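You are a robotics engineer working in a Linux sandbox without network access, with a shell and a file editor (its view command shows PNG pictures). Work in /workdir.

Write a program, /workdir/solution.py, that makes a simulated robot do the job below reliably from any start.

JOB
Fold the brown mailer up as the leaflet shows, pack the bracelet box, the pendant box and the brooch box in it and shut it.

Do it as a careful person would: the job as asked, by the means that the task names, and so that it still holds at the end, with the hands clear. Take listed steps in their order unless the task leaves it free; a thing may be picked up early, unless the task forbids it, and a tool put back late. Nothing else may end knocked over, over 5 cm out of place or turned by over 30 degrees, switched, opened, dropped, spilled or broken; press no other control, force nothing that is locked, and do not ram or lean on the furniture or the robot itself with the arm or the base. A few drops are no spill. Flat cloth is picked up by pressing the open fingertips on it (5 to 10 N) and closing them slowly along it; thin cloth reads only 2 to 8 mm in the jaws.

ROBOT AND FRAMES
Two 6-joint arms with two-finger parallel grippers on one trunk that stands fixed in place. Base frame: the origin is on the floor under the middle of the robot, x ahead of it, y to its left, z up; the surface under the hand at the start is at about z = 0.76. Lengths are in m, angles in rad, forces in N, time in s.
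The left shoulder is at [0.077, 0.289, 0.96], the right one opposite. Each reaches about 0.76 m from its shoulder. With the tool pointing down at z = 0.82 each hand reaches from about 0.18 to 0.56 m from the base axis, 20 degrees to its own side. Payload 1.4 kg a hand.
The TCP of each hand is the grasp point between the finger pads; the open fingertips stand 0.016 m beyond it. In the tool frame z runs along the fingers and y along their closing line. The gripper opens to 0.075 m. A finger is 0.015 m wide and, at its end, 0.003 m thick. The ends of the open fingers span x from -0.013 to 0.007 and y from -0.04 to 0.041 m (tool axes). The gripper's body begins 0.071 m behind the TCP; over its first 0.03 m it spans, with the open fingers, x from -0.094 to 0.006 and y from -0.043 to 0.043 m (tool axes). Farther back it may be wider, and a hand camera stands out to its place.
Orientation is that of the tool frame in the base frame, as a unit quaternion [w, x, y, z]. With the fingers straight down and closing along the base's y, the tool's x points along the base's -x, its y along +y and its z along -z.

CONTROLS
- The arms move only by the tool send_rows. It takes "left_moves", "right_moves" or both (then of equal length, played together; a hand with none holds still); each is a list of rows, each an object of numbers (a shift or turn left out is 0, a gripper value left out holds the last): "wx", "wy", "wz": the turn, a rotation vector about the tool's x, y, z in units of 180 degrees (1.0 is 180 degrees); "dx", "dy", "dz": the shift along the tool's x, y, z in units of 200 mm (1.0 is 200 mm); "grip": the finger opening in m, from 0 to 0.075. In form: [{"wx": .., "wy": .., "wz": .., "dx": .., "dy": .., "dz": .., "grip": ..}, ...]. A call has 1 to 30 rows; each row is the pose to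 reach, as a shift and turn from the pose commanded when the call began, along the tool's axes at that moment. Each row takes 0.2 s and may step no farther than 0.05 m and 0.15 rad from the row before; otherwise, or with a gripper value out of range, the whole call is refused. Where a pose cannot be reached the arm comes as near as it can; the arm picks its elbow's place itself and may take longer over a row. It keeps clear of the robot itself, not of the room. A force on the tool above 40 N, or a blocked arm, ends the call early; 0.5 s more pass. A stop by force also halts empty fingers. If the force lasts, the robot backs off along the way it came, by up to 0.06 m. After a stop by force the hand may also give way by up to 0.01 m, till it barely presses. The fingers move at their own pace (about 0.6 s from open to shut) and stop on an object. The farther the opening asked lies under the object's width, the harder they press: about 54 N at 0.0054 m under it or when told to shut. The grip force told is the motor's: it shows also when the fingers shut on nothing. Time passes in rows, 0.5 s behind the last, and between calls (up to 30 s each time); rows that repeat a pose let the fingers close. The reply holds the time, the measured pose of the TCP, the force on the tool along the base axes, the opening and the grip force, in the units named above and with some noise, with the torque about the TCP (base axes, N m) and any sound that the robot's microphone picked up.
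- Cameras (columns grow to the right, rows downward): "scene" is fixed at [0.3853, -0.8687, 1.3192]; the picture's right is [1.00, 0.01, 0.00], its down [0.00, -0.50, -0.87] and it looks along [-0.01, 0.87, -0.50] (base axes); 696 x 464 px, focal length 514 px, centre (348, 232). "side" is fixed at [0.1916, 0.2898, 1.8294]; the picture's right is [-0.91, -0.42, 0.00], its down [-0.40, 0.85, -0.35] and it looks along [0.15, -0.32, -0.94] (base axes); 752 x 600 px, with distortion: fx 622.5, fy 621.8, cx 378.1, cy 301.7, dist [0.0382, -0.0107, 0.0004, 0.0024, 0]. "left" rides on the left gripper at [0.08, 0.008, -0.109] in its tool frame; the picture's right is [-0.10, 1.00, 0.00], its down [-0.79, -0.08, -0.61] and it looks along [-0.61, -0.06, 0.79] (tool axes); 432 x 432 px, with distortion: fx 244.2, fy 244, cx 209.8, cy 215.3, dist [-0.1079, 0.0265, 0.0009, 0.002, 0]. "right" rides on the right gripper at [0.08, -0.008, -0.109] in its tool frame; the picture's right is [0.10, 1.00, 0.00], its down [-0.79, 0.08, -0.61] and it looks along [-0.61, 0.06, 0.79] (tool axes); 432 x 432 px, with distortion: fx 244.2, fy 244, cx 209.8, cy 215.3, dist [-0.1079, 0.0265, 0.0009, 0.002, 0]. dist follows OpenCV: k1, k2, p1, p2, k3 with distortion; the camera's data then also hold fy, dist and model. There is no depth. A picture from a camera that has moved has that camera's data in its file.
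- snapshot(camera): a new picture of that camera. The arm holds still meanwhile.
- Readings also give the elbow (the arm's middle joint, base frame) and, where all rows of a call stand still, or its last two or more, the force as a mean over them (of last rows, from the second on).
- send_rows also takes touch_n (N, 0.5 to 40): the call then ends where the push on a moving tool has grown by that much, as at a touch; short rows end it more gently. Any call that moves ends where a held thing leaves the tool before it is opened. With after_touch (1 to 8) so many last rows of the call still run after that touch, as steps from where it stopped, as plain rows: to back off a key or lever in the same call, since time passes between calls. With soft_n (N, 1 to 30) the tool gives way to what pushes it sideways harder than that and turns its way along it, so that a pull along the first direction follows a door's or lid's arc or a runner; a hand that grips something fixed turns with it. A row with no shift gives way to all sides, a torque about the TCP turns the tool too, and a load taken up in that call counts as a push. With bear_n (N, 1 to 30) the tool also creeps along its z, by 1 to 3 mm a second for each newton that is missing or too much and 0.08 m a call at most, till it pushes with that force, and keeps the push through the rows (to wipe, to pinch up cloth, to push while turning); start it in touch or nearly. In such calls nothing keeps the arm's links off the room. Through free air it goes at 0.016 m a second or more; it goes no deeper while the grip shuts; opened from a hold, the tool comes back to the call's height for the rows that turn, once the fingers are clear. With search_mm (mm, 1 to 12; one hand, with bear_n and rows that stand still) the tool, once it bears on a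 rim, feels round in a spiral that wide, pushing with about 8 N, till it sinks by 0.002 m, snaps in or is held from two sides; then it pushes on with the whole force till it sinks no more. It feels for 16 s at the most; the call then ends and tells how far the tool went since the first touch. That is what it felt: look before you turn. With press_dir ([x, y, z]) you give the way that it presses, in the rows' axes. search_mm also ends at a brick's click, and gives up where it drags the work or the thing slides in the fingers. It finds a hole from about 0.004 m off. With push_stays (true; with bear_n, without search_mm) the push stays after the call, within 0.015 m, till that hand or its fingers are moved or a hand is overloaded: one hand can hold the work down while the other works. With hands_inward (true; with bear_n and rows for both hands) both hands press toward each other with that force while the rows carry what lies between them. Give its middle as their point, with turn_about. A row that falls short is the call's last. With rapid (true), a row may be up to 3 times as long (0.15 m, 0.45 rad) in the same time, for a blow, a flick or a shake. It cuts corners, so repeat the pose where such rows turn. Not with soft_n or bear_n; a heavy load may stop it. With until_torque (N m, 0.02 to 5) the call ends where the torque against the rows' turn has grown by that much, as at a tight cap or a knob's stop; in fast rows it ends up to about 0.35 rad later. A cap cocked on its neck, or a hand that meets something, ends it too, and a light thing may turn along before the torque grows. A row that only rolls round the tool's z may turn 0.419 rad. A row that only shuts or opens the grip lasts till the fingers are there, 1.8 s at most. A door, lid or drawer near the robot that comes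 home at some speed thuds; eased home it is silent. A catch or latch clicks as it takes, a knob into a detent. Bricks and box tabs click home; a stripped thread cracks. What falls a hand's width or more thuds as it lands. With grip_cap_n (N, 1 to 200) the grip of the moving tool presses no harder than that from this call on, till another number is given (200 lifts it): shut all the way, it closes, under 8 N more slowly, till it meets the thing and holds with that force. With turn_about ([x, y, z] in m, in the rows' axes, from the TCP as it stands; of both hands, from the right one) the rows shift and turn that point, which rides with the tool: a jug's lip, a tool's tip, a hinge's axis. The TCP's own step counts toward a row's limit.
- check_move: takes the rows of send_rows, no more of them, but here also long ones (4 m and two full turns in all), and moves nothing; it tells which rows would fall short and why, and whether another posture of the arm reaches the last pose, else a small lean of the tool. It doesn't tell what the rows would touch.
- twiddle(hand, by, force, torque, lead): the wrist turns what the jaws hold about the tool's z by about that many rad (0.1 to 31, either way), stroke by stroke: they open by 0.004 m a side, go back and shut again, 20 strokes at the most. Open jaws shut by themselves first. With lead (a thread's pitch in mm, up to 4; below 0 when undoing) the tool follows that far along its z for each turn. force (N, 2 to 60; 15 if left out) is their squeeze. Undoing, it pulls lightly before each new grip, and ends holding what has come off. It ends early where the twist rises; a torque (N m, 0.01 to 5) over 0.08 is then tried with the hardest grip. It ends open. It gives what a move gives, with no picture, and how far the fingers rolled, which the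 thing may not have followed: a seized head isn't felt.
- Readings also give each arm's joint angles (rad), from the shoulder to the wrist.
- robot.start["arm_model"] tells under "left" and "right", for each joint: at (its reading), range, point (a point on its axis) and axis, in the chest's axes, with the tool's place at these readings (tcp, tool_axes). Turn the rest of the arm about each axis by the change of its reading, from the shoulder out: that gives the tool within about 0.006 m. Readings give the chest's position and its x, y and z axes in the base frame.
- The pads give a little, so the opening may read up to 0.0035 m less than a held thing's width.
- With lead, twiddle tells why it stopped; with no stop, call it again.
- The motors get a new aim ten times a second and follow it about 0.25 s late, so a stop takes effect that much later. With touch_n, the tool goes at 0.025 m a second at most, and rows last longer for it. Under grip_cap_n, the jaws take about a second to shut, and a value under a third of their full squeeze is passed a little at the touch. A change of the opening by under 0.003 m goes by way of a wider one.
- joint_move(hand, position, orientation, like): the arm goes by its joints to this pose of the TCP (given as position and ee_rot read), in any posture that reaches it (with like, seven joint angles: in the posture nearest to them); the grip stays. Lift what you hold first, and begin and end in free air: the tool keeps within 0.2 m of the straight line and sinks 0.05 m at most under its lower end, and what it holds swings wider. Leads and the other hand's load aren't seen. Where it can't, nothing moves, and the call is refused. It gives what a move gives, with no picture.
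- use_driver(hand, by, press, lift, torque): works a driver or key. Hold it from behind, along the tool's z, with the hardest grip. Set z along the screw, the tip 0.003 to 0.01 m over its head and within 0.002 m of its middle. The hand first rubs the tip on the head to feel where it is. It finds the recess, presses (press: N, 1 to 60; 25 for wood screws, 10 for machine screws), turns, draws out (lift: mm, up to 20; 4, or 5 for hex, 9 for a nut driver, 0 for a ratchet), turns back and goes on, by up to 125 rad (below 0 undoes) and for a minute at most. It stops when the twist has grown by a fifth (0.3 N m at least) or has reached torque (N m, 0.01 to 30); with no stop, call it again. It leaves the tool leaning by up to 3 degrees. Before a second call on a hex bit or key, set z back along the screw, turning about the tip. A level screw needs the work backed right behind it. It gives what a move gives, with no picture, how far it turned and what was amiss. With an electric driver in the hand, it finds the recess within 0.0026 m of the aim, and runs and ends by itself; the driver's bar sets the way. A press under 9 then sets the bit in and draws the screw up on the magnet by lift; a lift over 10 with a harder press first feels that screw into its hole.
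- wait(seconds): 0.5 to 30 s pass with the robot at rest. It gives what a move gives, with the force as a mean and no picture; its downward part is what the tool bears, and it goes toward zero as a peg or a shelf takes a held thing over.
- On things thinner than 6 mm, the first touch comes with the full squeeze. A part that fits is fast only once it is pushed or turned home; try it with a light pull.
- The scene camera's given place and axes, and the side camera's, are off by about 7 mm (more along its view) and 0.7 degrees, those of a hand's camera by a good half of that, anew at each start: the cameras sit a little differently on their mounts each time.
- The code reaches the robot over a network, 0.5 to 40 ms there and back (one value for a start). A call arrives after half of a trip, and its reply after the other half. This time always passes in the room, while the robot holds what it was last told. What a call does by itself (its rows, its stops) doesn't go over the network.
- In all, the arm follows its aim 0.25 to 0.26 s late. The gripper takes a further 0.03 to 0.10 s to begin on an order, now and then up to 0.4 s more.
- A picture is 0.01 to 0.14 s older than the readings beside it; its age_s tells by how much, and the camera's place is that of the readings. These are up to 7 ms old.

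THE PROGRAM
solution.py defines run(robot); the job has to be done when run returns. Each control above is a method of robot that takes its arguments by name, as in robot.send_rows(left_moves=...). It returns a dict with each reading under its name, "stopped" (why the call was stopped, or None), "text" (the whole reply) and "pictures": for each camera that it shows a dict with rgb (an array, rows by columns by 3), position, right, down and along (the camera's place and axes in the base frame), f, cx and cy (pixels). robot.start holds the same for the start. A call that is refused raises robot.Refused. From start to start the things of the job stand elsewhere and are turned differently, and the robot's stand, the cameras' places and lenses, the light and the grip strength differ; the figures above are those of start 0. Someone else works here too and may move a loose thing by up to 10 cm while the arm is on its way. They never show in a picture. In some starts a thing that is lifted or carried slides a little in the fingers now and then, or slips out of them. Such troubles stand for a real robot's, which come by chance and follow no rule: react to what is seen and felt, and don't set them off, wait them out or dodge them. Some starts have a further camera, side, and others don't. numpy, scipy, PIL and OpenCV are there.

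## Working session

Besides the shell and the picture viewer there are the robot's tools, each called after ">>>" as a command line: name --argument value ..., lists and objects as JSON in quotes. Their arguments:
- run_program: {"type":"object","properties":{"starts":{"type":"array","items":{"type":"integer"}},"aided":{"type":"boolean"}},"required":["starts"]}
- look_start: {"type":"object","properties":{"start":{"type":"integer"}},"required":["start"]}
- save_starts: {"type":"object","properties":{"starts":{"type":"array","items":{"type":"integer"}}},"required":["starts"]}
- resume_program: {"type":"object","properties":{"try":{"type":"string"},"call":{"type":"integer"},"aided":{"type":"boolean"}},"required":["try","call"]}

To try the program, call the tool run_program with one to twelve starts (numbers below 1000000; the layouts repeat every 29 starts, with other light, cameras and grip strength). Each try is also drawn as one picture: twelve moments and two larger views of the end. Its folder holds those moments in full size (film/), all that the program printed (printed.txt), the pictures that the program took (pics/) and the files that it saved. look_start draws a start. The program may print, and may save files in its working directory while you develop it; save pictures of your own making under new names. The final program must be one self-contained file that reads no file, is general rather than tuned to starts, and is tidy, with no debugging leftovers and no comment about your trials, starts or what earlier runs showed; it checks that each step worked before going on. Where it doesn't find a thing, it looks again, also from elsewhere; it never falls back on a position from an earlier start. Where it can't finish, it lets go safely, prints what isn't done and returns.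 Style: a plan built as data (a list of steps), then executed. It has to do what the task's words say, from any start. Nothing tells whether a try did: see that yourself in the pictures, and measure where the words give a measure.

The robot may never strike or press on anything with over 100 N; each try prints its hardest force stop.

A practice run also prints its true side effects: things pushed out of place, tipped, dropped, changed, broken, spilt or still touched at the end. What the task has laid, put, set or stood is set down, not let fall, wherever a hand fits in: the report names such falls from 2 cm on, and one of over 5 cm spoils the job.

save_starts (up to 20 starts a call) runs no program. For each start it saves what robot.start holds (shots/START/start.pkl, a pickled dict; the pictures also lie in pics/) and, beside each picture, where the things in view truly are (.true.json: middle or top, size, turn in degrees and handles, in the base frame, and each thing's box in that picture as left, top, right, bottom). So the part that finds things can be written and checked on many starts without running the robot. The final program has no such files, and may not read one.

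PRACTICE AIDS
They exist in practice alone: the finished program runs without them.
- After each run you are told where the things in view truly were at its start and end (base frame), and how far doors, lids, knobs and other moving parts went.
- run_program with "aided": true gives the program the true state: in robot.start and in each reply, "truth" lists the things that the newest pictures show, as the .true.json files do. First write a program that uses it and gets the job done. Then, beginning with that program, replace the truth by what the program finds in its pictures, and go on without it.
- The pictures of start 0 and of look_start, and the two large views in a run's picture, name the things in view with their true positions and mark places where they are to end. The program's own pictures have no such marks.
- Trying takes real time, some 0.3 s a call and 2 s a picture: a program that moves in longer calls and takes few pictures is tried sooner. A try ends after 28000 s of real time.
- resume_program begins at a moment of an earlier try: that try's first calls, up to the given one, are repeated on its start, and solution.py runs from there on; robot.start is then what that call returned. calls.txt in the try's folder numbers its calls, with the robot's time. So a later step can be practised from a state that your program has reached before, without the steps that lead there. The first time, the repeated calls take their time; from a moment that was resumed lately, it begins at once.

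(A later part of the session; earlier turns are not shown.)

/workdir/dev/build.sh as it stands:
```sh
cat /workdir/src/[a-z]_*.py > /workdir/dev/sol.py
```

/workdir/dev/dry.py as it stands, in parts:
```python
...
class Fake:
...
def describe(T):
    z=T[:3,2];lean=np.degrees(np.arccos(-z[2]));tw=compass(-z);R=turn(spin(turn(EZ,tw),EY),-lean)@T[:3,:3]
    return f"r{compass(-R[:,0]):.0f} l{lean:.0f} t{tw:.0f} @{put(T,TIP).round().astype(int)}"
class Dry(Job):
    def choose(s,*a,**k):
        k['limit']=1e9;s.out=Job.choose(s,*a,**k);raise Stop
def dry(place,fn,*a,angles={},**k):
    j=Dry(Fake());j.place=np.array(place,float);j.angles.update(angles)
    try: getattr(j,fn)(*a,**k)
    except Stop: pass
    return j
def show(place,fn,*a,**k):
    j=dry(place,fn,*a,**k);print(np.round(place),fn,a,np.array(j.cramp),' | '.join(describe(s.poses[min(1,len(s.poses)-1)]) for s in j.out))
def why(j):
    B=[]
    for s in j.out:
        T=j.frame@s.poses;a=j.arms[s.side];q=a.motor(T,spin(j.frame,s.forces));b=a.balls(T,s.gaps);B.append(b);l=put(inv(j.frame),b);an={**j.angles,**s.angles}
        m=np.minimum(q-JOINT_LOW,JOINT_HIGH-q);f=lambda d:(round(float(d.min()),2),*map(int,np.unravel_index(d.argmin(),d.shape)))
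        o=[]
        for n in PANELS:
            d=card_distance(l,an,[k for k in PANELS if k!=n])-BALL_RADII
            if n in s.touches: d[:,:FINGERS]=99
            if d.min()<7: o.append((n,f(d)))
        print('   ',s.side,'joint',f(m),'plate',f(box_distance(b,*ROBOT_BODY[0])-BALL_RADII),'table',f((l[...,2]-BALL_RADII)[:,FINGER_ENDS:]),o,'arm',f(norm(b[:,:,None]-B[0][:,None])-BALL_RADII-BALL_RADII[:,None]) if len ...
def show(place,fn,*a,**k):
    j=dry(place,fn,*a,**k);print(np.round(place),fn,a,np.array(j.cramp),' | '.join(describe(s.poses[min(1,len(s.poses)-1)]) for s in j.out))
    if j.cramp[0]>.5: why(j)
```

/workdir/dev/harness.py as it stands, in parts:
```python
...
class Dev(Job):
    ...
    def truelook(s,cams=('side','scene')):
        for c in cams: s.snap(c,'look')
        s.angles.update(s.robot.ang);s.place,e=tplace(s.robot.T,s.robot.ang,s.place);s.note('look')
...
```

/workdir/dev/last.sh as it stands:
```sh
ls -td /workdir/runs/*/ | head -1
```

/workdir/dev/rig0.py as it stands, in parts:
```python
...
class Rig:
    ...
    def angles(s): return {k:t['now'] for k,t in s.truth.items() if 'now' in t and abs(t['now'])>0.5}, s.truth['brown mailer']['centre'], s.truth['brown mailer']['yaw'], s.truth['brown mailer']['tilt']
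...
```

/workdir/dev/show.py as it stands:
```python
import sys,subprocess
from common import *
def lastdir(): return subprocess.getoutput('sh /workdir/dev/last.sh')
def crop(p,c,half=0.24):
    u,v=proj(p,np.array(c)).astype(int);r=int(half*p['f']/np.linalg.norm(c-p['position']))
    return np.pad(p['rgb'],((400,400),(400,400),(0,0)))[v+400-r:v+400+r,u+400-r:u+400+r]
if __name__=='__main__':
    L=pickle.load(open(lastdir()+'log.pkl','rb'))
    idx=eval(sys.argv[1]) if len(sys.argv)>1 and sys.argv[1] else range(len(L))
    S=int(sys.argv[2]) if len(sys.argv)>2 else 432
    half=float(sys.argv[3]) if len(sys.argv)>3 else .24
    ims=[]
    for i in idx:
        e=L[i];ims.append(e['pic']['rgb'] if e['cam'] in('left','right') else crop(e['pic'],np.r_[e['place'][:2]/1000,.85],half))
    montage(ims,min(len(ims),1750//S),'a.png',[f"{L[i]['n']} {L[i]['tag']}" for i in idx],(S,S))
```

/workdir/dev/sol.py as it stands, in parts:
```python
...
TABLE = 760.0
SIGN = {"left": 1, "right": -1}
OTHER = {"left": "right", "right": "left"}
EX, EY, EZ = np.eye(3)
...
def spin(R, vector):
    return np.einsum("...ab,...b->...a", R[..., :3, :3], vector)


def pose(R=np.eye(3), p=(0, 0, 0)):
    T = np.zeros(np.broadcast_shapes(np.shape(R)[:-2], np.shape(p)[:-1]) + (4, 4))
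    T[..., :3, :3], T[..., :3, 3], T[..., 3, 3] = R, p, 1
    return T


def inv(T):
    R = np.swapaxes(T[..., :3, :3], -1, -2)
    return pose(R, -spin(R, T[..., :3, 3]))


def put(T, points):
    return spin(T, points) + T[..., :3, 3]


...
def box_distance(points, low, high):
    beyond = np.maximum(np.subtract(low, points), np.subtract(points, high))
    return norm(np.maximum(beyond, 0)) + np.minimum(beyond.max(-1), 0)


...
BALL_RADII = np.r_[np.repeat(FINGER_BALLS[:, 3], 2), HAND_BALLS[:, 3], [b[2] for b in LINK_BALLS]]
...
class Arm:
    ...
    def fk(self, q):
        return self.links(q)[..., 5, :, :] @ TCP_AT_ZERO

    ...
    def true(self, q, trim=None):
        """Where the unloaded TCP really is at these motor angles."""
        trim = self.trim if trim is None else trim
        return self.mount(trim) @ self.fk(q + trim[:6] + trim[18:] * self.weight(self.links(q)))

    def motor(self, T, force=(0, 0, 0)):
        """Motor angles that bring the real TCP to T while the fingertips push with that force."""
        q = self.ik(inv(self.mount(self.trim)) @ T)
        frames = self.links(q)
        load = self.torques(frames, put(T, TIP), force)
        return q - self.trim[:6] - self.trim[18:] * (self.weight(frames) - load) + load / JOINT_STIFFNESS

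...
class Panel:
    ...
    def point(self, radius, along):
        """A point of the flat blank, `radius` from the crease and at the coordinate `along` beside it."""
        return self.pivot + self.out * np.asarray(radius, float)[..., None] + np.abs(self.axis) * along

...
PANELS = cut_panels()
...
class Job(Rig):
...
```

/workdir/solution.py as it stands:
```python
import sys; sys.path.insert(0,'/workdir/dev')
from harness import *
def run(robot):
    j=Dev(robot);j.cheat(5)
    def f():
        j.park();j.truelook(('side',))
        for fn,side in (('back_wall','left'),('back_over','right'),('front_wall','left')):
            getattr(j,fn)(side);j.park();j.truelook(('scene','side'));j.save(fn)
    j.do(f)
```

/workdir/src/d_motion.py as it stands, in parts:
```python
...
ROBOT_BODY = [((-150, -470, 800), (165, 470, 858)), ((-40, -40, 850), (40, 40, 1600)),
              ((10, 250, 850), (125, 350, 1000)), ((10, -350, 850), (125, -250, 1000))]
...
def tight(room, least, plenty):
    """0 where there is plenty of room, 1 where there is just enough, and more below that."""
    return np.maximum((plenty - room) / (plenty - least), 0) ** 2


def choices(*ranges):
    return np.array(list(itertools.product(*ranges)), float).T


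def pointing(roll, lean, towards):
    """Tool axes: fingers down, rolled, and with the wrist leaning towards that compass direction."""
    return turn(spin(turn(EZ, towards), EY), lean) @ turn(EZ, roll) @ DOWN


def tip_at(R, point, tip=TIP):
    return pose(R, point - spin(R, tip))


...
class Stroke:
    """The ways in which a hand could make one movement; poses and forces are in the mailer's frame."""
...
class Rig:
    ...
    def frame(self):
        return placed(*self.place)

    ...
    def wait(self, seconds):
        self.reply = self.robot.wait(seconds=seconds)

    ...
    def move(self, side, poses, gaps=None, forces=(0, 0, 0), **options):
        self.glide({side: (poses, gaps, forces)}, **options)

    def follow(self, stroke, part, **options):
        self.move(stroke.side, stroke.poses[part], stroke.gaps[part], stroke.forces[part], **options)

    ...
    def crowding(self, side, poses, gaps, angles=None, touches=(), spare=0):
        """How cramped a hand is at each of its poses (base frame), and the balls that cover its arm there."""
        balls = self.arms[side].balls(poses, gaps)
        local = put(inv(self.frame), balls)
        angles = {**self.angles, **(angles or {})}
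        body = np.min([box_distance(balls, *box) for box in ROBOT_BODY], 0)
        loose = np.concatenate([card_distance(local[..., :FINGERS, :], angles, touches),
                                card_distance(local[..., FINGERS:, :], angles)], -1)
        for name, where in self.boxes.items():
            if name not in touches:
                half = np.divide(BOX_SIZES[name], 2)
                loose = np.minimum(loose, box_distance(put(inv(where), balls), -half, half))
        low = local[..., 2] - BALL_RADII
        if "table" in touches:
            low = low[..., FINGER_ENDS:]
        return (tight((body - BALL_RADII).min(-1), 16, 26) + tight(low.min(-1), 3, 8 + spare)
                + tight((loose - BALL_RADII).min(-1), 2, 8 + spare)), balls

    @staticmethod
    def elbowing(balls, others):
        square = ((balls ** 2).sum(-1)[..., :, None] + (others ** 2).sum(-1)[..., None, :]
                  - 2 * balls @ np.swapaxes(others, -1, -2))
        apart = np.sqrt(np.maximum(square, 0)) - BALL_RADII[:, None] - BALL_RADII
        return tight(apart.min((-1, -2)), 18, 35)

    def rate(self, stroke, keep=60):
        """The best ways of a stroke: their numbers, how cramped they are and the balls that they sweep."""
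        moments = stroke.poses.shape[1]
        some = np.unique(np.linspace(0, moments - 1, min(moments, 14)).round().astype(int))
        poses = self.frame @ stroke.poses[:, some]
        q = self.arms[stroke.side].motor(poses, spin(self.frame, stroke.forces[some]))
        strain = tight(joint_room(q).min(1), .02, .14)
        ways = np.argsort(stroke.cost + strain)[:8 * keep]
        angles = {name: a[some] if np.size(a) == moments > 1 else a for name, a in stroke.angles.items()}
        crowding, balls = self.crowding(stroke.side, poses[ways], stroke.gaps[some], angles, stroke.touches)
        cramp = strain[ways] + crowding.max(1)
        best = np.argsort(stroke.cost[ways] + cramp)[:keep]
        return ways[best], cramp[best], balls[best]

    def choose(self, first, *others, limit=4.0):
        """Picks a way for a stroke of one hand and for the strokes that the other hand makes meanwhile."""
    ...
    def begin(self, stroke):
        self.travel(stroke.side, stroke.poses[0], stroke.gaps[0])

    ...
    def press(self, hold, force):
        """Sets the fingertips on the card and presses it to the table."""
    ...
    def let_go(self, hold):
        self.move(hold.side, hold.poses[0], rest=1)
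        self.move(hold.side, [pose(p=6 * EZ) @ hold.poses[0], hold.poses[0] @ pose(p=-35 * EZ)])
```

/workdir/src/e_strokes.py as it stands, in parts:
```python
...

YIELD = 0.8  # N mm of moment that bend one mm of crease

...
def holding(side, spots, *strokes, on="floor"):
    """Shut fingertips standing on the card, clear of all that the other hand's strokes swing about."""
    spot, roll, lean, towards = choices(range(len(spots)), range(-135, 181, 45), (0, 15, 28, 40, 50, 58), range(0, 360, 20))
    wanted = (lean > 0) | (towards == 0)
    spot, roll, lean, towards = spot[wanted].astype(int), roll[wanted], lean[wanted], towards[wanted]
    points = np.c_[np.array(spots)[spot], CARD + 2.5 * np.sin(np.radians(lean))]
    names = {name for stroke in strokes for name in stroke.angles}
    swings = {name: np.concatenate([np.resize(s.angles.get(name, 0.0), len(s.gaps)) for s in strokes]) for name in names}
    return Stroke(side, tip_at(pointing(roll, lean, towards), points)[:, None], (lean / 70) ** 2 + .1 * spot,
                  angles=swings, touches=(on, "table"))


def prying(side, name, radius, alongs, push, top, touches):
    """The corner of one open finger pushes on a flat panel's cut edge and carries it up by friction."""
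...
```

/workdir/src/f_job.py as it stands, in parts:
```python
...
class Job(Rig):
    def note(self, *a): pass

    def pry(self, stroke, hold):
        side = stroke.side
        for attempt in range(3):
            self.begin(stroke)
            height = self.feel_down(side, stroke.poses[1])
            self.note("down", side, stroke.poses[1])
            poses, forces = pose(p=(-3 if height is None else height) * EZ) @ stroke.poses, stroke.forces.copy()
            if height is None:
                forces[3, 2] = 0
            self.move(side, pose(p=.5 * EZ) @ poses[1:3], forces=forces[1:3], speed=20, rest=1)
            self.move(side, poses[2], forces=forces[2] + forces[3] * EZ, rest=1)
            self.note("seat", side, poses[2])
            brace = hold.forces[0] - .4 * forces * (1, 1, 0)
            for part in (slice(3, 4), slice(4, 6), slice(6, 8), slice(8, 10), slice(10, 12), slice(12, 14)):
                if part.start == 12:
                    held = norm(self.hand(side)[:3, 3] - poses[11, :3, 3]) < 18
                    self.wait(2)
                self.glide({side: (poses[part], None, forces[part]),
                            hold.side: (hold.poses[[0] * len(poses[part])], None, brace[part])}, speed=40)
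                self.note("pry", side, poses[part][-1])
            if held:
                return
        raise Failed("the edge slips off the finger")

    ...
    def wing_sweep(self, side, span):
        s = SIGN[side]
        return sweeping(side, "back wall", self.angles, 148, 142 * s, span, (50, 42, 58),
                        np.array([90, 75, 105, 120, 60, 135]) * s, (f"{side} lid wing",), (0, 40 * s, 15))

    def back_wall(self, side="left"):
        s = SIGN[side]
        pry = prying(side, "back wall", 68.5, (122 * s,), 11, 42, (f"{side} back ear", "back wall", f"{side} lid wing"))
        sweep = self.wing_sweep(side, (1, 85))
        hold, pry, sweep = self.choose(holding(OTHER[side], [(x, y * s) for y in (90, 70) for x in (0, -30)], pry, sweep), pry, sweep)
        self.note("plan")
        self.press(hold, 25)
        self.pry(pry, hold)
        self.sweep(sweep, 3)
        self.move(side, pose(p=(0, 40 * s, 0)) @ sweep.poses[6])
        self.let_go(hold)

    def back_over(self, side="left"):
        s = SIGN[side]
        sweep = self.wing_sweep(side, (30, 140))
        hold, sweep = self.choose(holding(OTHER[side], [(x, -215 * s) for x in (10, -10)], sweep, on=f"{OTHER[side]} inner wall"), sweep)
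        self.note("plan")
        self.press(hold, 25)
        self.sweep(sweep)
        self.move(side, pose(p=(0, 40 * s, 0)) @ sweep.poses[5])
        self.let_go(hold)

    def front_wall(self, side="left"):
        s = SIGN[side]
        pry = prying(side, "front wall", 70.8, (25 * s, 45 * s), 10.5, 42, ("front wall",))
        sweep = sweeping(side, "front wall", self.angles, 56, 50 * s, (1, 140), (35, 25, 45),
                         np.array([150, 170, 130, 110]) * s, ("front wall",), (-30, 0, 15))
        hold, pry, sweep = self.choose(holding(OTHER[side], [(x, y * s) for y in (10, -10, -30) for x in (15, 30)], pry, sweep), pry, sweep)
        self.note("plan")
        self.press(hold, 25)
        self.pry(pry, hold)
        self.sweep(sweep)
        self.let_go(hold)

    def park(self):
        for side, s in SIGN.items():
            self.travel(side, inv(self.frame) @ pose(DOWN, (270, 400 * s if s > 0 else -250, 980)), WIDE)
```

```bash
cd /workdir; cat $(sh dev/last.sh)out.txt; cd dev; python3 show.py "range(1,len(L))" 290
```

```text
3 look
  plan 0.07 0.58 r r-45 l28 t-160 @[ 0 90  4] | l r-91 l21 t68 @[121 120   4] | l r-30 l50 t120 @[215 142   4]
3 plan
18 down l tip[121 120 3] F[0 0 -4] lag[-0.4 0.7 -0.8]
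20 seat l tip[114 121 2] F[0 0 -5] lag[2.1 1 -1]
21 pry l tip[110 120 1] F[-10 -1 -6] lag[-2.6 0.2 -1.6]
22 pry l tip[49 119 17] F[1 -1 0] lag[-62.4 -1 2.7]
Traceback (most recent call last):
  File "/workdir/dev/sol.py", line 667, in pry
    self.glide({side: (poses[part], None, forces[part]),
    ~~~~~~~~~~^^^^^^^^^^^^^^^^^^^^^^^^^^^^^^^^^^^^^^^^^^
  File "/workdir/dev/sol.py", line 435, in glide
    self.play(tracks, rest, **options)
    ~~~~~~~~~^^^^^^^^^^^^^^^^^^^^^^^^^
  File "/workdir/dev/harness.py", line 59, in play
    try: Job.play(s,*a,**k)
         ~~~~~~~~^^^^^^^^^^
  File "/workdir/dev/sol.py", line 399, in play
    raise Failed(f"the arm was stopped: {trouble}")
sol.Failed: the arm was stopped: row 1 (row 1: the arm would meet the other arm; short by 0.003 m and 0.035 rad)Traceback (most recent call last):
  File "/workdir/dev/show.py", line 15, in <module>
    montage(ims,min(len(ims),1750//S),'a.png',[f"{L[i]['n']} {L[i]['tag']}" for i in idx],(S,S))
    ~~~~~~~^^^^^^^^^^^^^^^^^^^^^^^^^^^^^^^^^^^^^^^^^^^^^^^^^^^^^^^^^^^^^^^^^^^^^^^^^^^^^^^^^^^^^
  File "/workdir/dev/common.py", line 30, in montage
    H=max(a.shape[0] for a in out);W=max(a.shape[1] for a in out)
ValueError: max() iterable argument is empty
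```

```bash
cd /workdir; python3 - <<'E'
p='src/d_motion.py';s=open(p).read()
s=s.replace('''        cramp = strain[ways] + crowding.max(1)
''','''        aimed = arm.balls(arm.true(q[ways, ::2]), stroke.gaps[some][::2])
        cramp = strain[ways] + crowding.max(1) + self.near_body(aimed).max(1)
        balls = np.concatenate([balls, aimed], 1)
''').replace('''        q = self.arms[stroke.side].motor(poses, spin(self.frame, stroke.forces[some]))''','''        arm = self.arms[stroke.side]
        q = arm.motor(poses, spin(self.frame, stroke.forces[some]))''')
s=s.replace('''        body = np.min([box_distance(balls, *box) for box in ROBOT_BODY], 0)
''','').replace("tight((body - BALL_RADII).min(-1), 16, 26) +","self.near_body(balls) +")
s=s.replace('''    @staticmethod
    def elbowing''','''    @staticmethod
    def near_body(balls):
        return tight((np.min([box_distance(balls, *box) for box in ROBOT_BODY], 0) - BALL_RADII).min(-1), 14, 26)

    @staticmethod
    def elbowing''')
open(p,'w').write(s)
p='src/e_strokes.py';s=open(p).read()
s=s.replace("                  angles=swings, touches","                  forces=-HOLD * EZ, angles=swings, touches").replace("YIELD = 0.8 ","HOLD = 25  # N with which one hand pins the card to the table\nYIELD = 0.8 ")
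s+='''def wedging(side, angles):
    """Shut fingertips slide in under a raised front ear and swing the front wall up from there."""
    s, panel = SIGN[side], PANELS["front wall"]
    flip, lean, towards, end_roll, end_lean, end_towards = choices(
        (-90, 90), (50, 57), np.array([75, 90, 105, 120]) * s, (-45, 0, 45), (30, 45), np.array([100, 125, 150]) * s)
    swing = np.r_[0, 0, np.linspace(0, 140, 13)]
    fold = panel.fold(swing)
    alongs = np.r_[185, 175, 106, 100, 94, [90] * 10] * s
    points = put(fold, panel.point(np.r_[45, 45, [53] * 13], alongs[:, None]) - 4 * EZ)
    points[:, 2] = np.maximum(points[:, 2], 3) + np.r_[20, [0] * 14]
    share = np.clip((swing - 15) / 75, 0, 1)

    def blend(first, last):
        return first[:, None] + (last - first)[:, None] * share

    R = pointing(blend(towards + flip, towards + flip + end_roll), blend(lean, end_lean), blend(towards, end_towards))
    forces = spin(fold, EZ) * np.r_[0, 0, 0, [3] * 12][:, None] - EY * s * np.r_[0, 0, 2, 2, 1, [0] * 10][:, None]
    cost = ((lean - 57) / 20) ** 2 + ((towards - 90 * s) / 50) ** 2 + (end_roll / 120) ** 2
    return Stroke(side, tip_at(R, points), cost, 0, forces, {"front wall": swing},
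                  ("front wall", f"{side} front ear", "table"))


'''
open(p,'w').write(s)
p='src/f_job.py';s=open(p).read()
a=s.index('    def back_wall');b=s.index('    def back_over')
s=s[:a]+'''    def lift_edge(self, side, name, radius, alongs, push, on, touches):
        s = SIGN[side]
        pry = prying(side, f"{side} {name}", radius, alongs, push, 44, [f"{side} {n}" for n in touches])
        hold, pry = self.choose(holding(OTHER[side], [(alongs[0], y * s) for y in (0, -30, -60, 30)], pry, on=on), pry)
        self.press(hold, 25)
        self.pry(pry, hold)
        self.let_go(hold)

    def back_wall(self, side="left"):
        s = SIGN[side]
        self.lift_edge(side, "lid wing", 62, (206,), 10, "lid", ["lid wing"])
        self.truelook(())
        sweep = self.wing_sweep(side, (-3, 85))
        hold, sweep = self.choose(holding(OTHER[side], [(x, y * s) for y in (90, 70) for x in (0, -30)], sweep), sweep)
        self.press(hold, 25)
        self.sweep(sweep, 3)
        self.move(side, pose(p=(0, 40 * s, 0)) @ sweep.poses[6])
        self.let_go(hold)

'''+s[b:]
a=s.index('    def front_wall');b=s.index('    def park')
s=s[:a]+'''    def front_wall(self, side="left"):
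        s = SIGN[side]
        self.lift_edge(side, "front ear", 61.5, (-90,), 8, "front wall", ["front ear"])
        self.truelook(())
        sweep = wedging(side, self.angles)
        hold, sweep = self.choose(holding(OTHER[side], [(x, y * s) for y in (60, 30, 0) for x in (15, 30)], sweep), sweep)
        self.press(hold, 25)
        self.begin(sweep)
        for i in (1, 2, 3, 4, 6, 9, 14):
            self.follow(sweep, slice(getattr(self, "last", 0) + 1, i + 1), rest=1); self.last = i
            self.note("wedge", side, sweep.poses[i])
        self.wait(6)
        self.move(side, sweep.poses[:7:-1])
        self.let_go(hold)

'''+s[b:]
s=s.replace("(slice(3, 4), slice(4, 6), slice(6, 8), slice(8, 10), slice(10, 12), slice(12, 14))","(slice(3, 4), slice(4, 6), slice(6, 9), slice(9, 12), slice(12, 14))")
open(p,'w').write(s)
E
sh dev/build.sh; cd dev; python3 -c "
from dry import *
pl=(383,129,-8)
show(pl,'back_wall');show(pl,'front_wall',angles={'back wall':84})
class D(Dry):
    def w(s,side='left'):
        sweep = wedging(side, s.angles);s.choose(holding(OTHER[side], [(x, y * SIGN[side]) for y in (60, 30, 0) for x in (15, 30)], sweep), sweep)
Dry.w=D.w
show(pl,'w',angles={'back wall':84});show(pl,'w','right',angles={'back wall':84})
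"
```

```text
Traceback (most recent call last):
  File "<string>", line 4, in <module>
    show(pl,'back_wall');show(pl,'front_wall',angles={'back wall':84})
    ~~~~^^^^^^^^^^^^^^^^
  File "/workdir/dev/dry.py", line 34, in show
    j=dry(place,fn,*a,**k);print(np.round(place),fn,a,np.array(j.cramp),' | '.join(describe(s.poses[min(1,len(s.poses)-1)]) for s in j.out))
  File "/workdir/dev/dry.py", line 17, in dry
    try: getattr(j,fn)(*a,**k)
         ~~~~~~~~~~~~~^^^^^^^^
  File "/workdir/dev/sol.py", line 730, in back_wall
    self.lift_edge(side, "lid wing", 62, (206,), 10, "lid", ["lid wing"])
    ~~~~~~~~~~~~~~^^^^^^^^^^^^^^^^^^^^^^^^^^^^^^^^^^^^^^^^^^^^^^^^^^^^^^^
  File "/workdir/dev/sol.py", line 723, in lift_edge
    hold, pry = self.choose(holding(OTHER[side], [(alongs[0], y * s) for y in (0, -30, -60, 30)], pry, on=on), pry)
                ~~~~~~~~~~~^^^^^^^^^^^^^^^^^^^^^^^^^^^^^^^^^^^^^^^^^^^^^^^^^^^^^^^^^^^^^^^^^^^^^^^^^^^^^^^^^^^^^^^^
  File "/workdir/dev/dry.py", line 14, in choose
    k['limit']=1e9;s.out=Job.choose(s,*a,**k);raise Stop
                         ~~~~~~~~~~^^^^^^^^^^
  File "/workdir/dev/sol.py", line 498, in choose
    pair = its_cramp + np.array([self.elbowing(its_balls, b).max(1) for b in balls])
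                                 ~~~~~~~~~~~~~^^^^^^^^^^^^^^
  File "/workdir/dev/sol.py", line 470, in elbowing
    square = ((balls ** 2).sum(-1)[..., :, None] + (others ** 2).sum(-1)[..., None, :]
              ~~~~~~~~~~~~~~~~~~~~~~~~~~~~~~~~~~~^~~~~~~~~~~~~~~~~~~~~~~~~~~~~~~~~~~~~
ValueError: operands could not be broadcast together with shapes (12,21,45,1) (2,1,45) 
```

>>> run_program --starts '[5]' --aided true

```text
start 5: the program ran to its end; ended at 4 s after 3 calls; force stops 0; side effects: none; picture: runs/025_start5/film.png
truly, at the start (base frame, m): brown mailer middle [0.383, 0.129, 0.761], turned -98.0 degrees; bracelet box middle [0.332, -0.202, 0.769], turned 156.0 degrees; brown mailer inside top [0.387, 0.128, 0.763], turned -98.0 degrees; pendant box middle [0.534, -0.173, 0.769], turned -10.0 degrees; brooch box middle [0.64, -0.115, 0.769], turned -15.0 degrees; brown mailer right front ear middle [0.264, 0.009, 0.761], turned to -0.0 degrees (shut 90.0, open 0.0); brown mailer front wall middle [0.282, 0.143, 0.761], turned to 0.0 degrees (shut 90.0, open 0.0); brown mailer right outer wall middle [0.363, -0.014, 0.761], turned to 0.0 degrees (shut 90.0, open 0.0); brown mailer right wall top middle [0.357, -0.052, 0.761], turned to 0.0 degrees (shut 90.0, open 0.0); brown mailer right inner wall middle [0.352, -0.09, 0.761], turned to 0.0 degrees (shut 90.0, open 0.0); brown mailer left front ear middle [0.302, 0.277, 0.761], turned to -0.0 degrees (shut 90.0, open 0.0); brown mailer right back ear middle [0.464, -0.019, 0.761], turned to 0.0 degrees (shut 90.0, open 0.0); brown mailer back wall middle [0.484, 0.115, 0.761], turned to -0.0 degrees (shut 90.0, open 0.0); brown mailer left outer wall middle [0.403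, 0.272, 0.761], turned to 0.0 degrees (shut 90.0, open 0.0); brown mailer left wall top middle [0.408, 0.31, 0.761], turned to 0.0 degrees (shut 90.0, open 0.0); brown mailer left back ear middle [0.501, 0.249, 0.761], turned to 0.0 degrees (shut 90.0, open 0.0)
truly, at the end (base frame, m): brown mailer middle [0.383, 0.129, 0.761], turned -98.0 degrees; bracelet box middle [0.332, -0.202, 0.769], turned 156.0 degrees; brown mailer inside top [0.387, 0.128, 0.763], turned -98.0 degrees; pendant box middle [0.534, -0.173, 0.769], turned -10.0 degrees; brooch box middle [0.64, -0.115, 0.769], turned -15.0 degrees; brown mailer left front ear middle [0.302, 0.277, 0.761], turned to -0.0 degrees (shut 90.0, open 0.0); brown mailer left inner wall middle [0.413, 0.348, 0.761], turned to 0.0 degrees (shut 90.0, open 0.0); brown mailer left wall top middle [0.408, 0.31, 0.761], turned to 0.0 degrees (shut 90.0, open 0.0); brown mailer right inner wall middle [0.352, -0.09, 0.761], turned to 0.0 degrees (shut 90.0, open 0.0); brown mailer left outer wall middle [0.403, 0.272, 0.761], turned to 0.0 degrees (shut 90.0, open 0.0); brown mailer right wall top middle [0.357, -0.052, 0.761], turned to 0.0 degrees (shut 90.0, open 0.0); brown mailer right outer wall middle [0.363, -0.014, 0.761], turned to 0.0 degrees (shut 90.0, open 0.0); brown mailer right front ear middle [0.264, 0.009, 0.761], turned to -0.0 degrees (shut 90.0, open 0.0); brown mailer front wall middle [0.282, 0.143, 0.761], turned to 0.0 degrees (shut 90.0, open 0.0); glue gun trigger middle [0.501, -0.444, 0.813], turned to -0.0 degrees (shut 0.0, open 20.0); brown mailer left back ear middle [0.501, 0.249, 0.761], turned to 0.0 degrees (shut 90.0, open 0.0)
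truly, parts that move: brown mailer right front ear turns from 90 (shut) to 0 (open) degrees: -0 at the start, -0 to -0 on the way, -0 at the end; brown mailer front wall turns from 90 (shut) to 0 (open) degrees: 0 at the start, 0 to 0 on the way, 0 at the end; brown mailer right outer wall turns from 90 (shut) to 0 (open) degrees: 0 at the start, 0 to 0 on the way, 0 at the end; brown mailer right wall top turns from 90 (shut) to 0 (open) degrees: 0 at the start, 0 to 0 on the way, 0 at the end; brown mailer right inner wall turns from 90 (shut) to 0 (open) degrees: 0 at the start, 0 to 0 on the way, 0 at the end; brown mailer left front ear turns from 90 (shut) to 0 (open) degrees: -0 at the start, -0 to -0 on the way, -0 at the end; brown mailer right back ear turns from 90 (shut) to 0 (open) degrees: 0 at the start, 0 to 0 on the way, 0 at the end; brown mailer back wall turns from 90 (shut) to 0 (open) degrees: -0 at the start, -0 to -0 on the way, -0 at the end
```

```bash
cd /workdir; cat $(sh dev/last.sh)out.txt; cd dev; python3 show.py "range(1,len(L))" 290
```

```text
3 look
Traceback (most recent call last):
  File "/workdir/dev/sol.py", line 723, in lift_edge
    hold, pry = self.choose(holding(OTHER[side], [(alongs[0], y * s) for y in (0, -30, -60, 30)], pry, on=on), pry)
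                ~~~~~~~~~~~^^^^^^^^^^^^^^^^^^^^^^^^^^^^^^^^^^^^^^^^^^^^^^^^^^^^^^^^^^^^^^^^^^^^^^^^^^^^^^^^^^^^^^^^
  File "/workdir/dev/harness.py", line 57, in choose
    o=Job.choose(s,*a,**k);print('  plan %.2f %.2f'%s.cramp,' | '.join(x.side[0]+' '+describe(x.poses[min(1,len(x.poses)-1)]) for x in o));return o
  File "/workdir/dev/sol.py", line 498, in choose
    pair = its_cramp + np.array([self.elbowing(its_balls, b).max(1) for b in balls])
                                 ~~~~~~~~~~~~~^^^^^^^^^^^^^^
  File "/workdir/dev/sol.py", line 470, in elbowing
    square = ((balls ** 2).sum(-1)[..., :, None] + (others ** 2).sum(-1)[..., None, :]
              ~~~~~~~~~~~~~~~~~~~~~~~~~~~~~~~~~~~^~~~~~~~~~~~~~~~~~~~~~~~~~~~~~~~~~~~~
ValueError: operands could not be broadcast together with shapes (12,21,45,1) (2,1,45) Traceback (most recent call last):
  File "/workdir/dev/show.py", line 15, in <module>
    montage(ims,min(len(ims),1750//S),'a.png',[f"{L[i]['n']} {L[i]['tag']}" for i in idx],(S,S))
    ~~~~~~~^^^^^^^^^^^^^^^^^^^^^^^^^^^^^^^^^^^^^^^^^^^^^^^^^^^^^^^^^^^^^^^^^^^^^^^^^^^^^^^^^^^^^
  File "/workdir/dev/common.py", line 30, in montage
    H=max(a.shape[0] for a in out);W=max(a.shape[1] for a in out)
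ValueError: max() iterable argument is empty
```

```bash
cd /workdir; python3 - <<'E'
p='src/d_motion.py';s=open(p).read()
s=s.replace("np.array([self.elbowing(its_balls, b).max(1) for b in balls])","np.array([self.elbowing(its_balls[:, :, None], b).max((1, 2)) for b in balls])")
s=s.replace('''        square = ((balls ** 2)''','''        balls, others = np.float32(balls - (400, 0, TABLE)), np.float32(others - (400, 0, TABLE))
        square = ((balls ** 2)''').replace("- BALL_RADII[:, None] - BALL_RADII\n","- np.float32(BALL_RADII[:, None] + BALL_RADII)\n")
open(p,'w').write(s)
p='dev/dry.py';s=open(p).read()
a=s.index('class Dry');b=s.index('def why')
s=s[:a]+'''class Dry(Job):
    moving=False
    def choose(s,*a,**k):
        k['limit']=1e9;t=time.time();s.out=Job.choose(s,*a,**k);s.worst=max(getattr(s,'worst',0),s.cramp[0])
        if not s.quiet:
            print('  ',np.array(s.cramp),' | '.join(x.side[0]+' '+describe(x.poses[min(1,len(x.poses)-1)]) for x in s.out),'%.1fs'%(time.time()-t))
            if s.cramp[0]>.6: why(s)
        return s.out
    quiet=False
    def play(s,tracks,*a,**k):
        for h,(q,g) in tracks.items(): s.arms[h].aim=s.arms[h].fk(q[-1]);s.arms[h].gap=g[-1]
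    def travel(s,side,goal,gap):
        if s.moving: return Job.travel(s,side,goal,gap)
        a=s.arms[side];a.pose=s.frame@goal;a.gap=gap
    def wait(s,t): pass
    def feel_down(s,side,target,*a): s.move(side,target);return 0
    def hand(s,side): return inv(s.frame)@s.arms[side].pose
    def read_force(s,side): return spin(inv(s.frame),s.arms[side].force)
    def read_gap(s,side): return s.arms[side].gap
    def truelook(s,*a): pass
    def look(s,*a,**k): pass
def show(place,fn,*a,angles={},moving=False,quiet=False,**k):
    j=Dry(Fake());j.place=np.array(place,float);j.angles.update(angles);j.moving=moving;j.quiet=quiet
    if not quiet: print(np.round(place),fn,a)
    try: getattr(j,fn)(*a,**k)
    except Failed as e: print('FAILED',e)
    return j
'''+s[b:s.rindex('def show')]
open(p,'w').write(s)
E
sh dev/build.sh; cd dev; python3 -c "
from dry import *
pl=(383,129,-8)
show(pl,'back_wall',moving=True);show(pl,'front_wall',angles={'back wall':84},moving=True);show(pl,'front_wall','right',angles={'back wall':84})
"
```

```text
[383 129  -8] back_wall ()
   [0.   0.42] r r-45 l28 t-160 @[206 -30   4] | l r-1 l21 t158 @[208 145   4] 0.3s
   [0.   0.33] r r180 l15 t-120 @[-30  90   3] | l r-30 l50 t120 @[214 142   4] 1.2s
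[383 129  -8] front_wall ()
   [3.07 3.27] r r-45 l15 t-60 @[-90   0   3] | l r-1 l21 t158 @[-88 153   4] 0.3s
    right joint (0.2, 0, 5) plate (91.49, 0, 35) table (37.08, 0, 3) [] arm 
    left joint (0.5, 3, 2) plate (13.23, 2, 35) table (38.51, 1, 0) [] arm (40.06, 11, 24, 35)
   [0.   0.36] r r90 l28 t-100 @[15 30  4] | l r-0 l57 t90 @[-112  175    3] 1.3s
[383 129  -8] front_wall ('right',)
   [3.55 3.76] l r45 l15 t100 @[-90   0   3] | r r179 l21 t-22 @[ -92 -153    4] 0.3s
    left joint (0.72, 0, 2) plate (60.56, 0, 35) table (38.73, 0, 2) [] arm 
    right joint (-0.08, 3, 5) plate (45.23, 1, 32) table (38.51, 1, 0) [] arm (38.15, 11, 30, 35)
   [11.91 13.18] l r-0 l28 t160 @[ 30 -60   4] | r r15 l50 t-75 @[-112 -175    3] 1.4s
    left joint (0.98, 0, 2) plate (90.85, 0, 35) table (39.27, 0, 0) [('front wall', (4.44, 8, 35)), ('lid', (2.62, 0, 32)), ('tuck flap', (4.72, 0, 38))] arm 
    right joint (0.61, 0, 2) plate (-4.45, 1, 35) table (23.5, 1, 1) [] arm (29.78, 13, 12, 24)
```

>>> run_program --starts '[5]' --aided true

```text
start 5: the program ran to its end; ended at 83 s after 59 calls; force stops 0; side effects: sample mailer lid is still touched; picture: runs/026_start5/film.png
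truly, at the start (base frame, m): brown mailer middle [0.383, 0.129, 0.761], turned -98.0 degrees; bracelet box middle [0.332, -0.202, 0.769], turned 156.0 degrees; brown mailer inside top [0.387, 0.128, 0.763], turned -98.0 degrees; pendant box middle [0.534, -0.173, 0.769], turned -10.0 degrees; brooch box middle [0.64, -0.115, 0.769], turned -15.0 degrees; brown mailer right front ear middle [0.264, 0.009, 0.761], turned to -0.0 degrees (shut 90.0, open 0.0); brown mailer front wall middle [0.282, 0.143, 0.761], turned to 0.0 degrees (shut 90.0, open 0.0); brown mailer right outer wall middle [0.363, -0.014, 0.761], turned to 0.0 degrees (shut 90.0, open 0.0); brown mailer right wall top middle [0.357, -0.052, 0.761], turned to 0.0 degrees (shut 90.0, open 0.0); brown mailer right inner wall middle [0.352, -0.09, 0.761], turned to 0.0 degrees (shut 90.0, open 0.0); brown mailer left front ear middle [0.302, 0.277, 0.761], turned to -0.0 degrees (shut 90.0, open 0.0); brown mailer right back ear middle [0.464, -0.019, 0.761], turned to 0.0 degrees (shut 90.0, open 0.0); brown mailer back wall middle [0.484, 0.115, 0.761], turned to -0.0 degrees (shut 90.0, open 0.0); brown mailer left outer wall middle [0.403, 0.272, 0.761], turned to 0.0 degrees (shut 90.0, open 0.0); brown mailer left wall top middle [0.408, 0.31, 0.761], turned to 0.0 degrees (shut 90.0, open 0.0); brown mailer left back ear middle [0.501, 0.249, 0.761], turned to 0.0 degrees (shut 90.0, open 0.0)
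truly, at the end (base frame, m): brown mailer middle [0.385, 0.13, 0.762], turned -98.0 degrees; bracelet box middle [0.332, -0.202, 0.769], turned 156.0 degrees; brown mailer inside top [0.389, 0.129, 0.763], turned -98.0 degrees; pendant box middle [0.534, -0.173, 0.769], turned -10.0 degrees; brooch box middle [0.64, -0.115, 0.769], turned -15.0 degrees; brown mailer lid middle [0.585, 0.103, 0.761], turned to 0.0 degrees (shut 90.0, open 0.0); brown mailer left lid wing middle [0.603, 0.225, 0.762], turned to 1.3 degrees (shut 90.0, open 0.0); brown mailer back wall middle [0.486, 0.116, 0.761], turned to -0.0 degrees (shut 90.0, open 0.0); brown mailer tuck flap middle [0.681, 0.09, 0.761], turned to 0.1 degrees (shut 90.0, open 0.0); brown mailer right lid wing middle [0.569, -0.02, 0.762], turned to 0.1 degrees (shut 90.0, open 0.0); brown mailer left back ear middle [0.503, 0.25, 0.762], turned to 0.1 degrees (shut 90.0, open 0.0); brown mailer right back ear middle [0.466, -0.017, 0.762], turned to 0.0 degrees (shut 90.0, open 0.0); brown mailer left outer wall middle [0.404, 0.273, 0.761], turned to 0.0 degrees (shut 90.0, open 0.0); brown mailer left wall top middle [0.409, 0.311, 0.761], turned to -0.0 degrees (shut 90.0, open 0.0); brown mailer left inner wall middle [0.414, 0.349, 0.761], turned to 0.0 degrees (shut 90.0, open 0.0); brown mailer right outer wall middle [0.365, -0.013, 0.762], turned to -0.0 degrees (shut 90.0, open 0.0)
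truly, parts that move: brown mailer right front ear turns from 90 (shut) to 0 (open) degrees: -0 at the start, -0 to -0 on the way, -0 at the end; brown mailer front wall turns from 90 (shut) to 0 (open) degrees: 0 at the start, 0 to 0 on the way, 0 at the end; brown mailer right outer wall turns from 90 (shut) to 0 (open) degrees: 0 at the start, 0 to 0 on the way, -0 at the end; brown mailer right wall top turns from 90 (shut) to 0 (open) degrees: 0 at the start, 0 to 0 on the way, -0 at the end; brown mailer right inner wall turns from 90 (shut) to 0 (open) degrees: 0 at the start, 0 to 0 on the way, 0 at the end; brown mailer left front ear turns from 90 (shut) to 0 (open) degrees: -0 at the start, -0 to -0 on the way, 0 at the end; brown mailer right back ear turns from 90 (shut) to 0 (open) degrees: 0 at the start, 0 to 0 on the way, 0 at the end; brown mailer back wall turns from 90 (shut) to 0 (open) degrees: -0 at the start, -0 to -0 on the way, -0 at the end
```

```bash
cd /workdir; cat $(sh dev/last.sh)out.txt; cd dev; python3 show.py "range(1,len(L))" 290
```

```text
3 look
  plan 0.00 0.49 r r-45 l40 t-140 @[206   0   4] | l r-1 l21 t158 @[208 145   4]
23 down l tip[207 146 2] F[3 1 -3] lag[-0.9 0.8 -1.6] off[1.6 1.2 0.2]
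25 seat l tip[208 137 2] F[0 -2 -8] lag[-0.3 1.1 -0.8] off[1.6 1.2 0.2]
26 pry l tip[209 132 2] F[ 1 -10 -7] lag[0.3 -3.8 -0.7] off[1.6 1.2 0.2]
27 pry l tip[203 100 11] F[-1 0 1] lag[-5 -34.7 -1.2] llw=1.1 off[1.6 1.2 0.2]
28 pry l tip[199 94 21] F[-3 0 1] lag[-9.4 -34.5 -5.7] off[1.6 1.2 0.2]
29 pry l tip[197 89 28] F[1 0 1] lag[-11.4 -29.9 -11.1] off[1.6 1.2 0.2]
31 pry l tip[209 137 57] F[2 0 1] lag[0.4 -2.1 -1.4] off[1.6 1.2 0.2]
37 down l tip[208 145 2] F[-1 -1 -5] lag[-0.3 0.6 -1.7] off[1.6 1.2 0.2]
39 seat l tip[208 137 1] F[2 -1 -5] lag[-0.3 1.6 -0.9] off[1.6 1.2 0.2]
40 pry l tip[208 132 1] F[2 -8 -6] lag[-0.8 -4 -0.9] off[1.6 1.2 0.2]
41 pry l tip[203 107 10] F[-2 1 1] lag[-5.4 -27.7 -2.5] off[1.6 1.2 0.2]
42 pry l tip[200 94 20] F[1 0 0] lag[-8.6 -34.3 -7.2] off[1.6 1.2 0.2]
43 pry l tip[198 90 28] F[2 -1 0] lag[-10 -28.7 -11.5] off[1.6 1.2 0.2]
45 pry l tip[208 139 57] F[2 0 0] lag[-0.8 0 -1.3] off[1.6 1.2 0.2]
51 down l tip[207 145 3] F[2 0 -3] lag[-1.1 0.7 -1.2] off[1.6 1.2 0.2]
53 seat l tip[209 137 2] F[1 -1 -4] lag[0.2 1.4 -1] llw=0.4 off[1.6 1.2 0.2]
54 pry l tip[208 131 2] F[ 1 -10 -5] lag[-0.5 -4.5 -0.5] off[1.6 1.2 0.2]
55 pry l tip[202 104 12] F[-1 0 0] lag[-6.7 -30.2 -1.1] llw=1.3 off[1.6 1.2 0.2]
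56 pry l tip[197 95 22] F[-1 0 2] lag[-10.8 -33.3 -5.2] off[1.6 1.2 0.2]
57 pry l tip[198 90 29] F[2 0 0] lag[-10.4 -28.9 -10.3] off[1.6 1.2 0.2]
59 pry l tip[207 138 57] F[-1 0 1] lag[-1.8 -1.3 -2.5] off[1.6 1.2 0.2]
Traceback (most recent call last):
  File "solution.py", line 8, in f
    getattr(j,fn)(side);j.park();j.truelook(('scene','side'));j.save(fn)
    ~~~~~~~~~~~~~^^^^^^
  File "/workdir/dev/sol.py", line 731, in back_wall
    self.lift_edge(side, "lid wing", 62, (206,), 10, "lid", ["lid wing"])
    ~~~~~~~~~~~~~~^^^^^^^^^^^^^^^^^^^^^^^^^^^^^^^^^^^^^^^^^^^^^^^^^^^^^^^
  File "/workdir/dev/sol.py", line 726, in lift_edge
    self.pry(pry, hold)
    ~~~~~~~~^^^^^^^^^^^
  File "/workdir/dev/sol.py", line 702, in pry
    raise Failed("the edge slips off the finger")
sol.Failed: the edge slips off the fingerTraceback (most recent call last):
  File "/workdir/dev/show.py", line 15, in <module>
    montage(ims,min(len(ims),1750//S),'a.png',[f"{L[i]['n']} {L[i]['tag']}" for i in idx],(S,S))
    ~~~~~~~^^^^^^^^^^^^^^^^^^^^^^^^^^^^^^^^^^^^^^^^^^^^^^^^^^^^^^^^^^^^^^^^^^^^^^^^^^^^^^^^^^^^^
  File "/workdir/dev/common.py", line 30, in montage
    H=max(a.shape[0] for a in out);W=max(a.shape[1] for a in out)
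ValueError: max() iterable argument is empty
```

```bash
cd /workdir; for n in 010 011 012; do echo "#### $n"; sed -n '5,30p' runs/${n}_start5/solution.py | cut -c1-200; grep -e '^--' -e push -e lift runs/${n}_start5/out.txt | sed 's/  */ /g; s/\[[-0-9. ]*\] -9[0-9].0 0//' | cut -c1-130; done
```

```text
#### 010
    g.play(grip={L:0,R:0})
    oL=(0,20,-90)
    g.jmove(L,g.at(L,[30,60,80],*oL))
    g.touch(L,[30,60,3],oL,4)
    g.mv(L,g.atf(L,[30,60,2],oL,[0,0,-15]),hold=2);g.tell('press',L)
    oR=(90,25,90)
    g.jmove(R,g.at(R,[-148,-70,80],*oR))
    g.touch(R,[-148,-70,0],oR)
    for x in (-146,-143,-140):
        g.mv(R,g.at(R,[x,-70,0.3],*oR),hold=2);g.tell('push',R)
    for f in (2,4):
        g.mv(R,g.atf(R,[-140,-70,0.3],oR,[f,0,0]),hold=2);g.tell('push',R)
    g.snap('right');g.snap('scene')
    def arc(a,r,f=0):
        c,s=np.cos(np.radians(a)),np.sin(np.radians(a));return g.atf(R,[-66.5-r*c,-70,r*s],oR,[f*c,0,-f*s])
    for a,r,f in ((3,74,4),(6,74,4),(10,74,4),(15,74,3),(25,72,2),(40,66,0),(55,60,0)):
        g.mv(R,arc(a,r,f),hold=1,v=.02);g.tell('lift',R)
    g.snap('right');g.snap('scene')
    last=55
    for top in (70,90,110,130):
        g.mv(R,*[arc(a,56) for a in np.linspace(last,top,6)],hold=1);g.tell('fold',R)
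        if top>80: g.snap('scene')
        last=max(10,top-70)
        g.mv(R,*[arc(a,56) for a in np.linspace(top,last,6)],hold=1);g.tell('back',R)
    g.r=robot.wait(seconds=10);g.tell('wait',R)
    g.snap('scene')
17 push r [-146. -70. 0.3] tip [-146.7 -69.8 0. ] F [-0.15, 1.11, 0.19] {} 
18 push r [-143. -70. 0.3] tip [-144.1 -70.4 -0.1] F [-0.34, -0.6, -0.23] {} 
19 push r [-140. -70. 0.3] tip [-140.6 -70.3 0. ] F [-0.32, -0.34, 0.69] {} 
20 push r [-140. -70. 0.3] tip [-137.5 -70.9 0.1] F [-0.79, -0.1, 0.78] {} 
21 push r [-140. -70. 0.3] tip [-136.2 -70.7 0.5] F [-2.52, 0.88, -0.28] {} 
24 lift r [-140.4 -70. 3.9] tip [-136.1 -70.7 2.1] F [-2.6, 2.1, -0.9] {'fw': 1.4} 
25 lift r [-140.1 -70. 7.7] tip [-130.5 -73. 6.7] F [0.0, 0.0, -1.2] {'fw': 0.8} 
26 lift r [-139.4 -70. 12.8] tip [-127.7 -70.5 12.7] F [-0.7, 0.4, -0.6] {'fw': 0.8} 
27 lift r [-138. -70. 19.2] tip [-128.4 -71.2 18.3] F [0.2, 0.1, 0.1] {'fw': 0.8} 
28 lift r [-131.8 -70. 30.4] tip [-124.9 -71.6 28.8] F [0.8, 0.0, -0.5] {'fw': 0.8} 
29 lift r [-117.1 -70. 42.4] tip [-116.9 -71. 41.4] F [0.3, 0.1, 0.0] {'fw': 0.8} 
30 lift r [-100.9 -70. 49.1] tip [-100.2 -70.7 49.7] F [-0.8, -2.5, -0.2] {'fw': 0.8} 
#### 011
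    g.play(grip={L:0,R:0})
    oL=(-90,20,-90)
    g.jmove(L,g.at(L,[30,60,80],*oL))
    g.mv(L,g.atf(L,[30,60,3],oL),g.atf(L,[30,60,2],oL,[0,0,-18]),hold=2);g.tell('press',L)
    try:
        g.jmove(R,g.at(R,[-100,-200,120],60))
        liftfold(g,R,[-100,-105],-90,61.5,(0,35,90),(60,90,120),r=42)
        liftfold(g,R,[0,-186],-90,68.5,(0,35,90),(60,90))
    finally: g.save()
9 push r [-100. -168.5 0.2] tip [ -98. -159.6 7.4] F [0.9, -0.2, 0.1] {} 
10 lift r [-100. -166. 17.7] tip [ -98.9 -158.8 22.8] F [0.3, -0.5, -0.4] {} 
11 lift r [-100. -141. 30.4] tip [ -99.8 -140.6 31. ] F [-0.3, -0.2, 0.3] {} 
31 push r [ 0. -256.5 0.2] tip [ -0.9 -247.4 7.3] F [0.3, -0.2, -0.5] {} 
32 lift r [ 0. -253.8 19.6] tip [ 0. -245.5 22.8] F [-0.2, -0.8, -0.3] {} 
33 lift r [ 0. -228.1 35.6] tip [ 0.9 -228.9 35.7] F [0.2, -0.4, -0.5] {} 
#### 012
    g.play(grip={L:0,R:0})
    oL=(-90,20,-90)
    g.jmove(L,g.at(L,[0,20,80],*oL))
    g.mv(L,g.atf(L,[0,20,3],oL),g.atf(L,[0,20,3],oL,[0,0,-15]),hold=2);g.tell('press',L)
    try:
        g.jmove(R,g.at(R,[-100,-200,120],60))
        scoop(g,R,[-100,-105],-90,61.5,(0,35,90),(),r=42,op=.04)
        scoop(g,R,[0,-186],-90,68.5,(0,25,90),(),op=.04)
    finally: g.save()
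14 push r [-100. -163.5 0. ] tip [ -99.8 -163.3 1.6] F [1.2, -3.7, 1.0] {} 
 seen push model [ -99.8 -163.3 1.7] cam [ -99.4 -165.5 2.6] [-5. -3. -4.] 199
16 lift r [-100. -163.2 6.1] tip [ -99.4 -159.1 7.4] F [-0.3, -0.6, -1.0] {} 
17 lift r [-100. -161.8 14.2] tip [ -97.3 -155.3 18. ] F [-0.2, 1.0, -0.9] {} 
18 lift r [-100. -157.6 25.6] tip [ -97.7 -153.1 28.3] F [0.6, -0.4, -0.5] {} 
20 lift r [-100. -141. 30.2] tip [-100. -140.7 31.2] F [-0.1, -0.6, -1.1] {} 
33 push r [ 0. -251.5 0. ] tip [ -0.5 -251.4 0.4] F [-1.4, -5.6, 0.0] {} 
 seen push model [ -0.5 -251.4 0.4] cam [ -0.5 -253.7 1.2] [-4. -1. -4.] 135
35 lift r [ 0. -251.1 6.8] tip [ -0.5 -251.6 6.1] F [-0.2, -3.8, -0.3] {'row': 1.6, 'rwt': 0.6} 
36 lift r [ 0. -249.6 15.8] tip [ -1.7 -242.7 17.1] F [1.1, -1.4, -0.1] {'rwt': 1.0, 'riw': 0.8} 
37 lift r [ 0. -244.9 28.7] tip [ 0.2 -238. 28.6] F [-0.5, -0.4, -0.6] {'rwt': 1.0, 'riw': 0.8} 
39 lift r [ 0. -228.1 35.4] tip [ 0.5 -228.1 34.8] F [-0.3, -0.5, -0.8] {'rwt': 1.0, 'riw': 0.8} 
```

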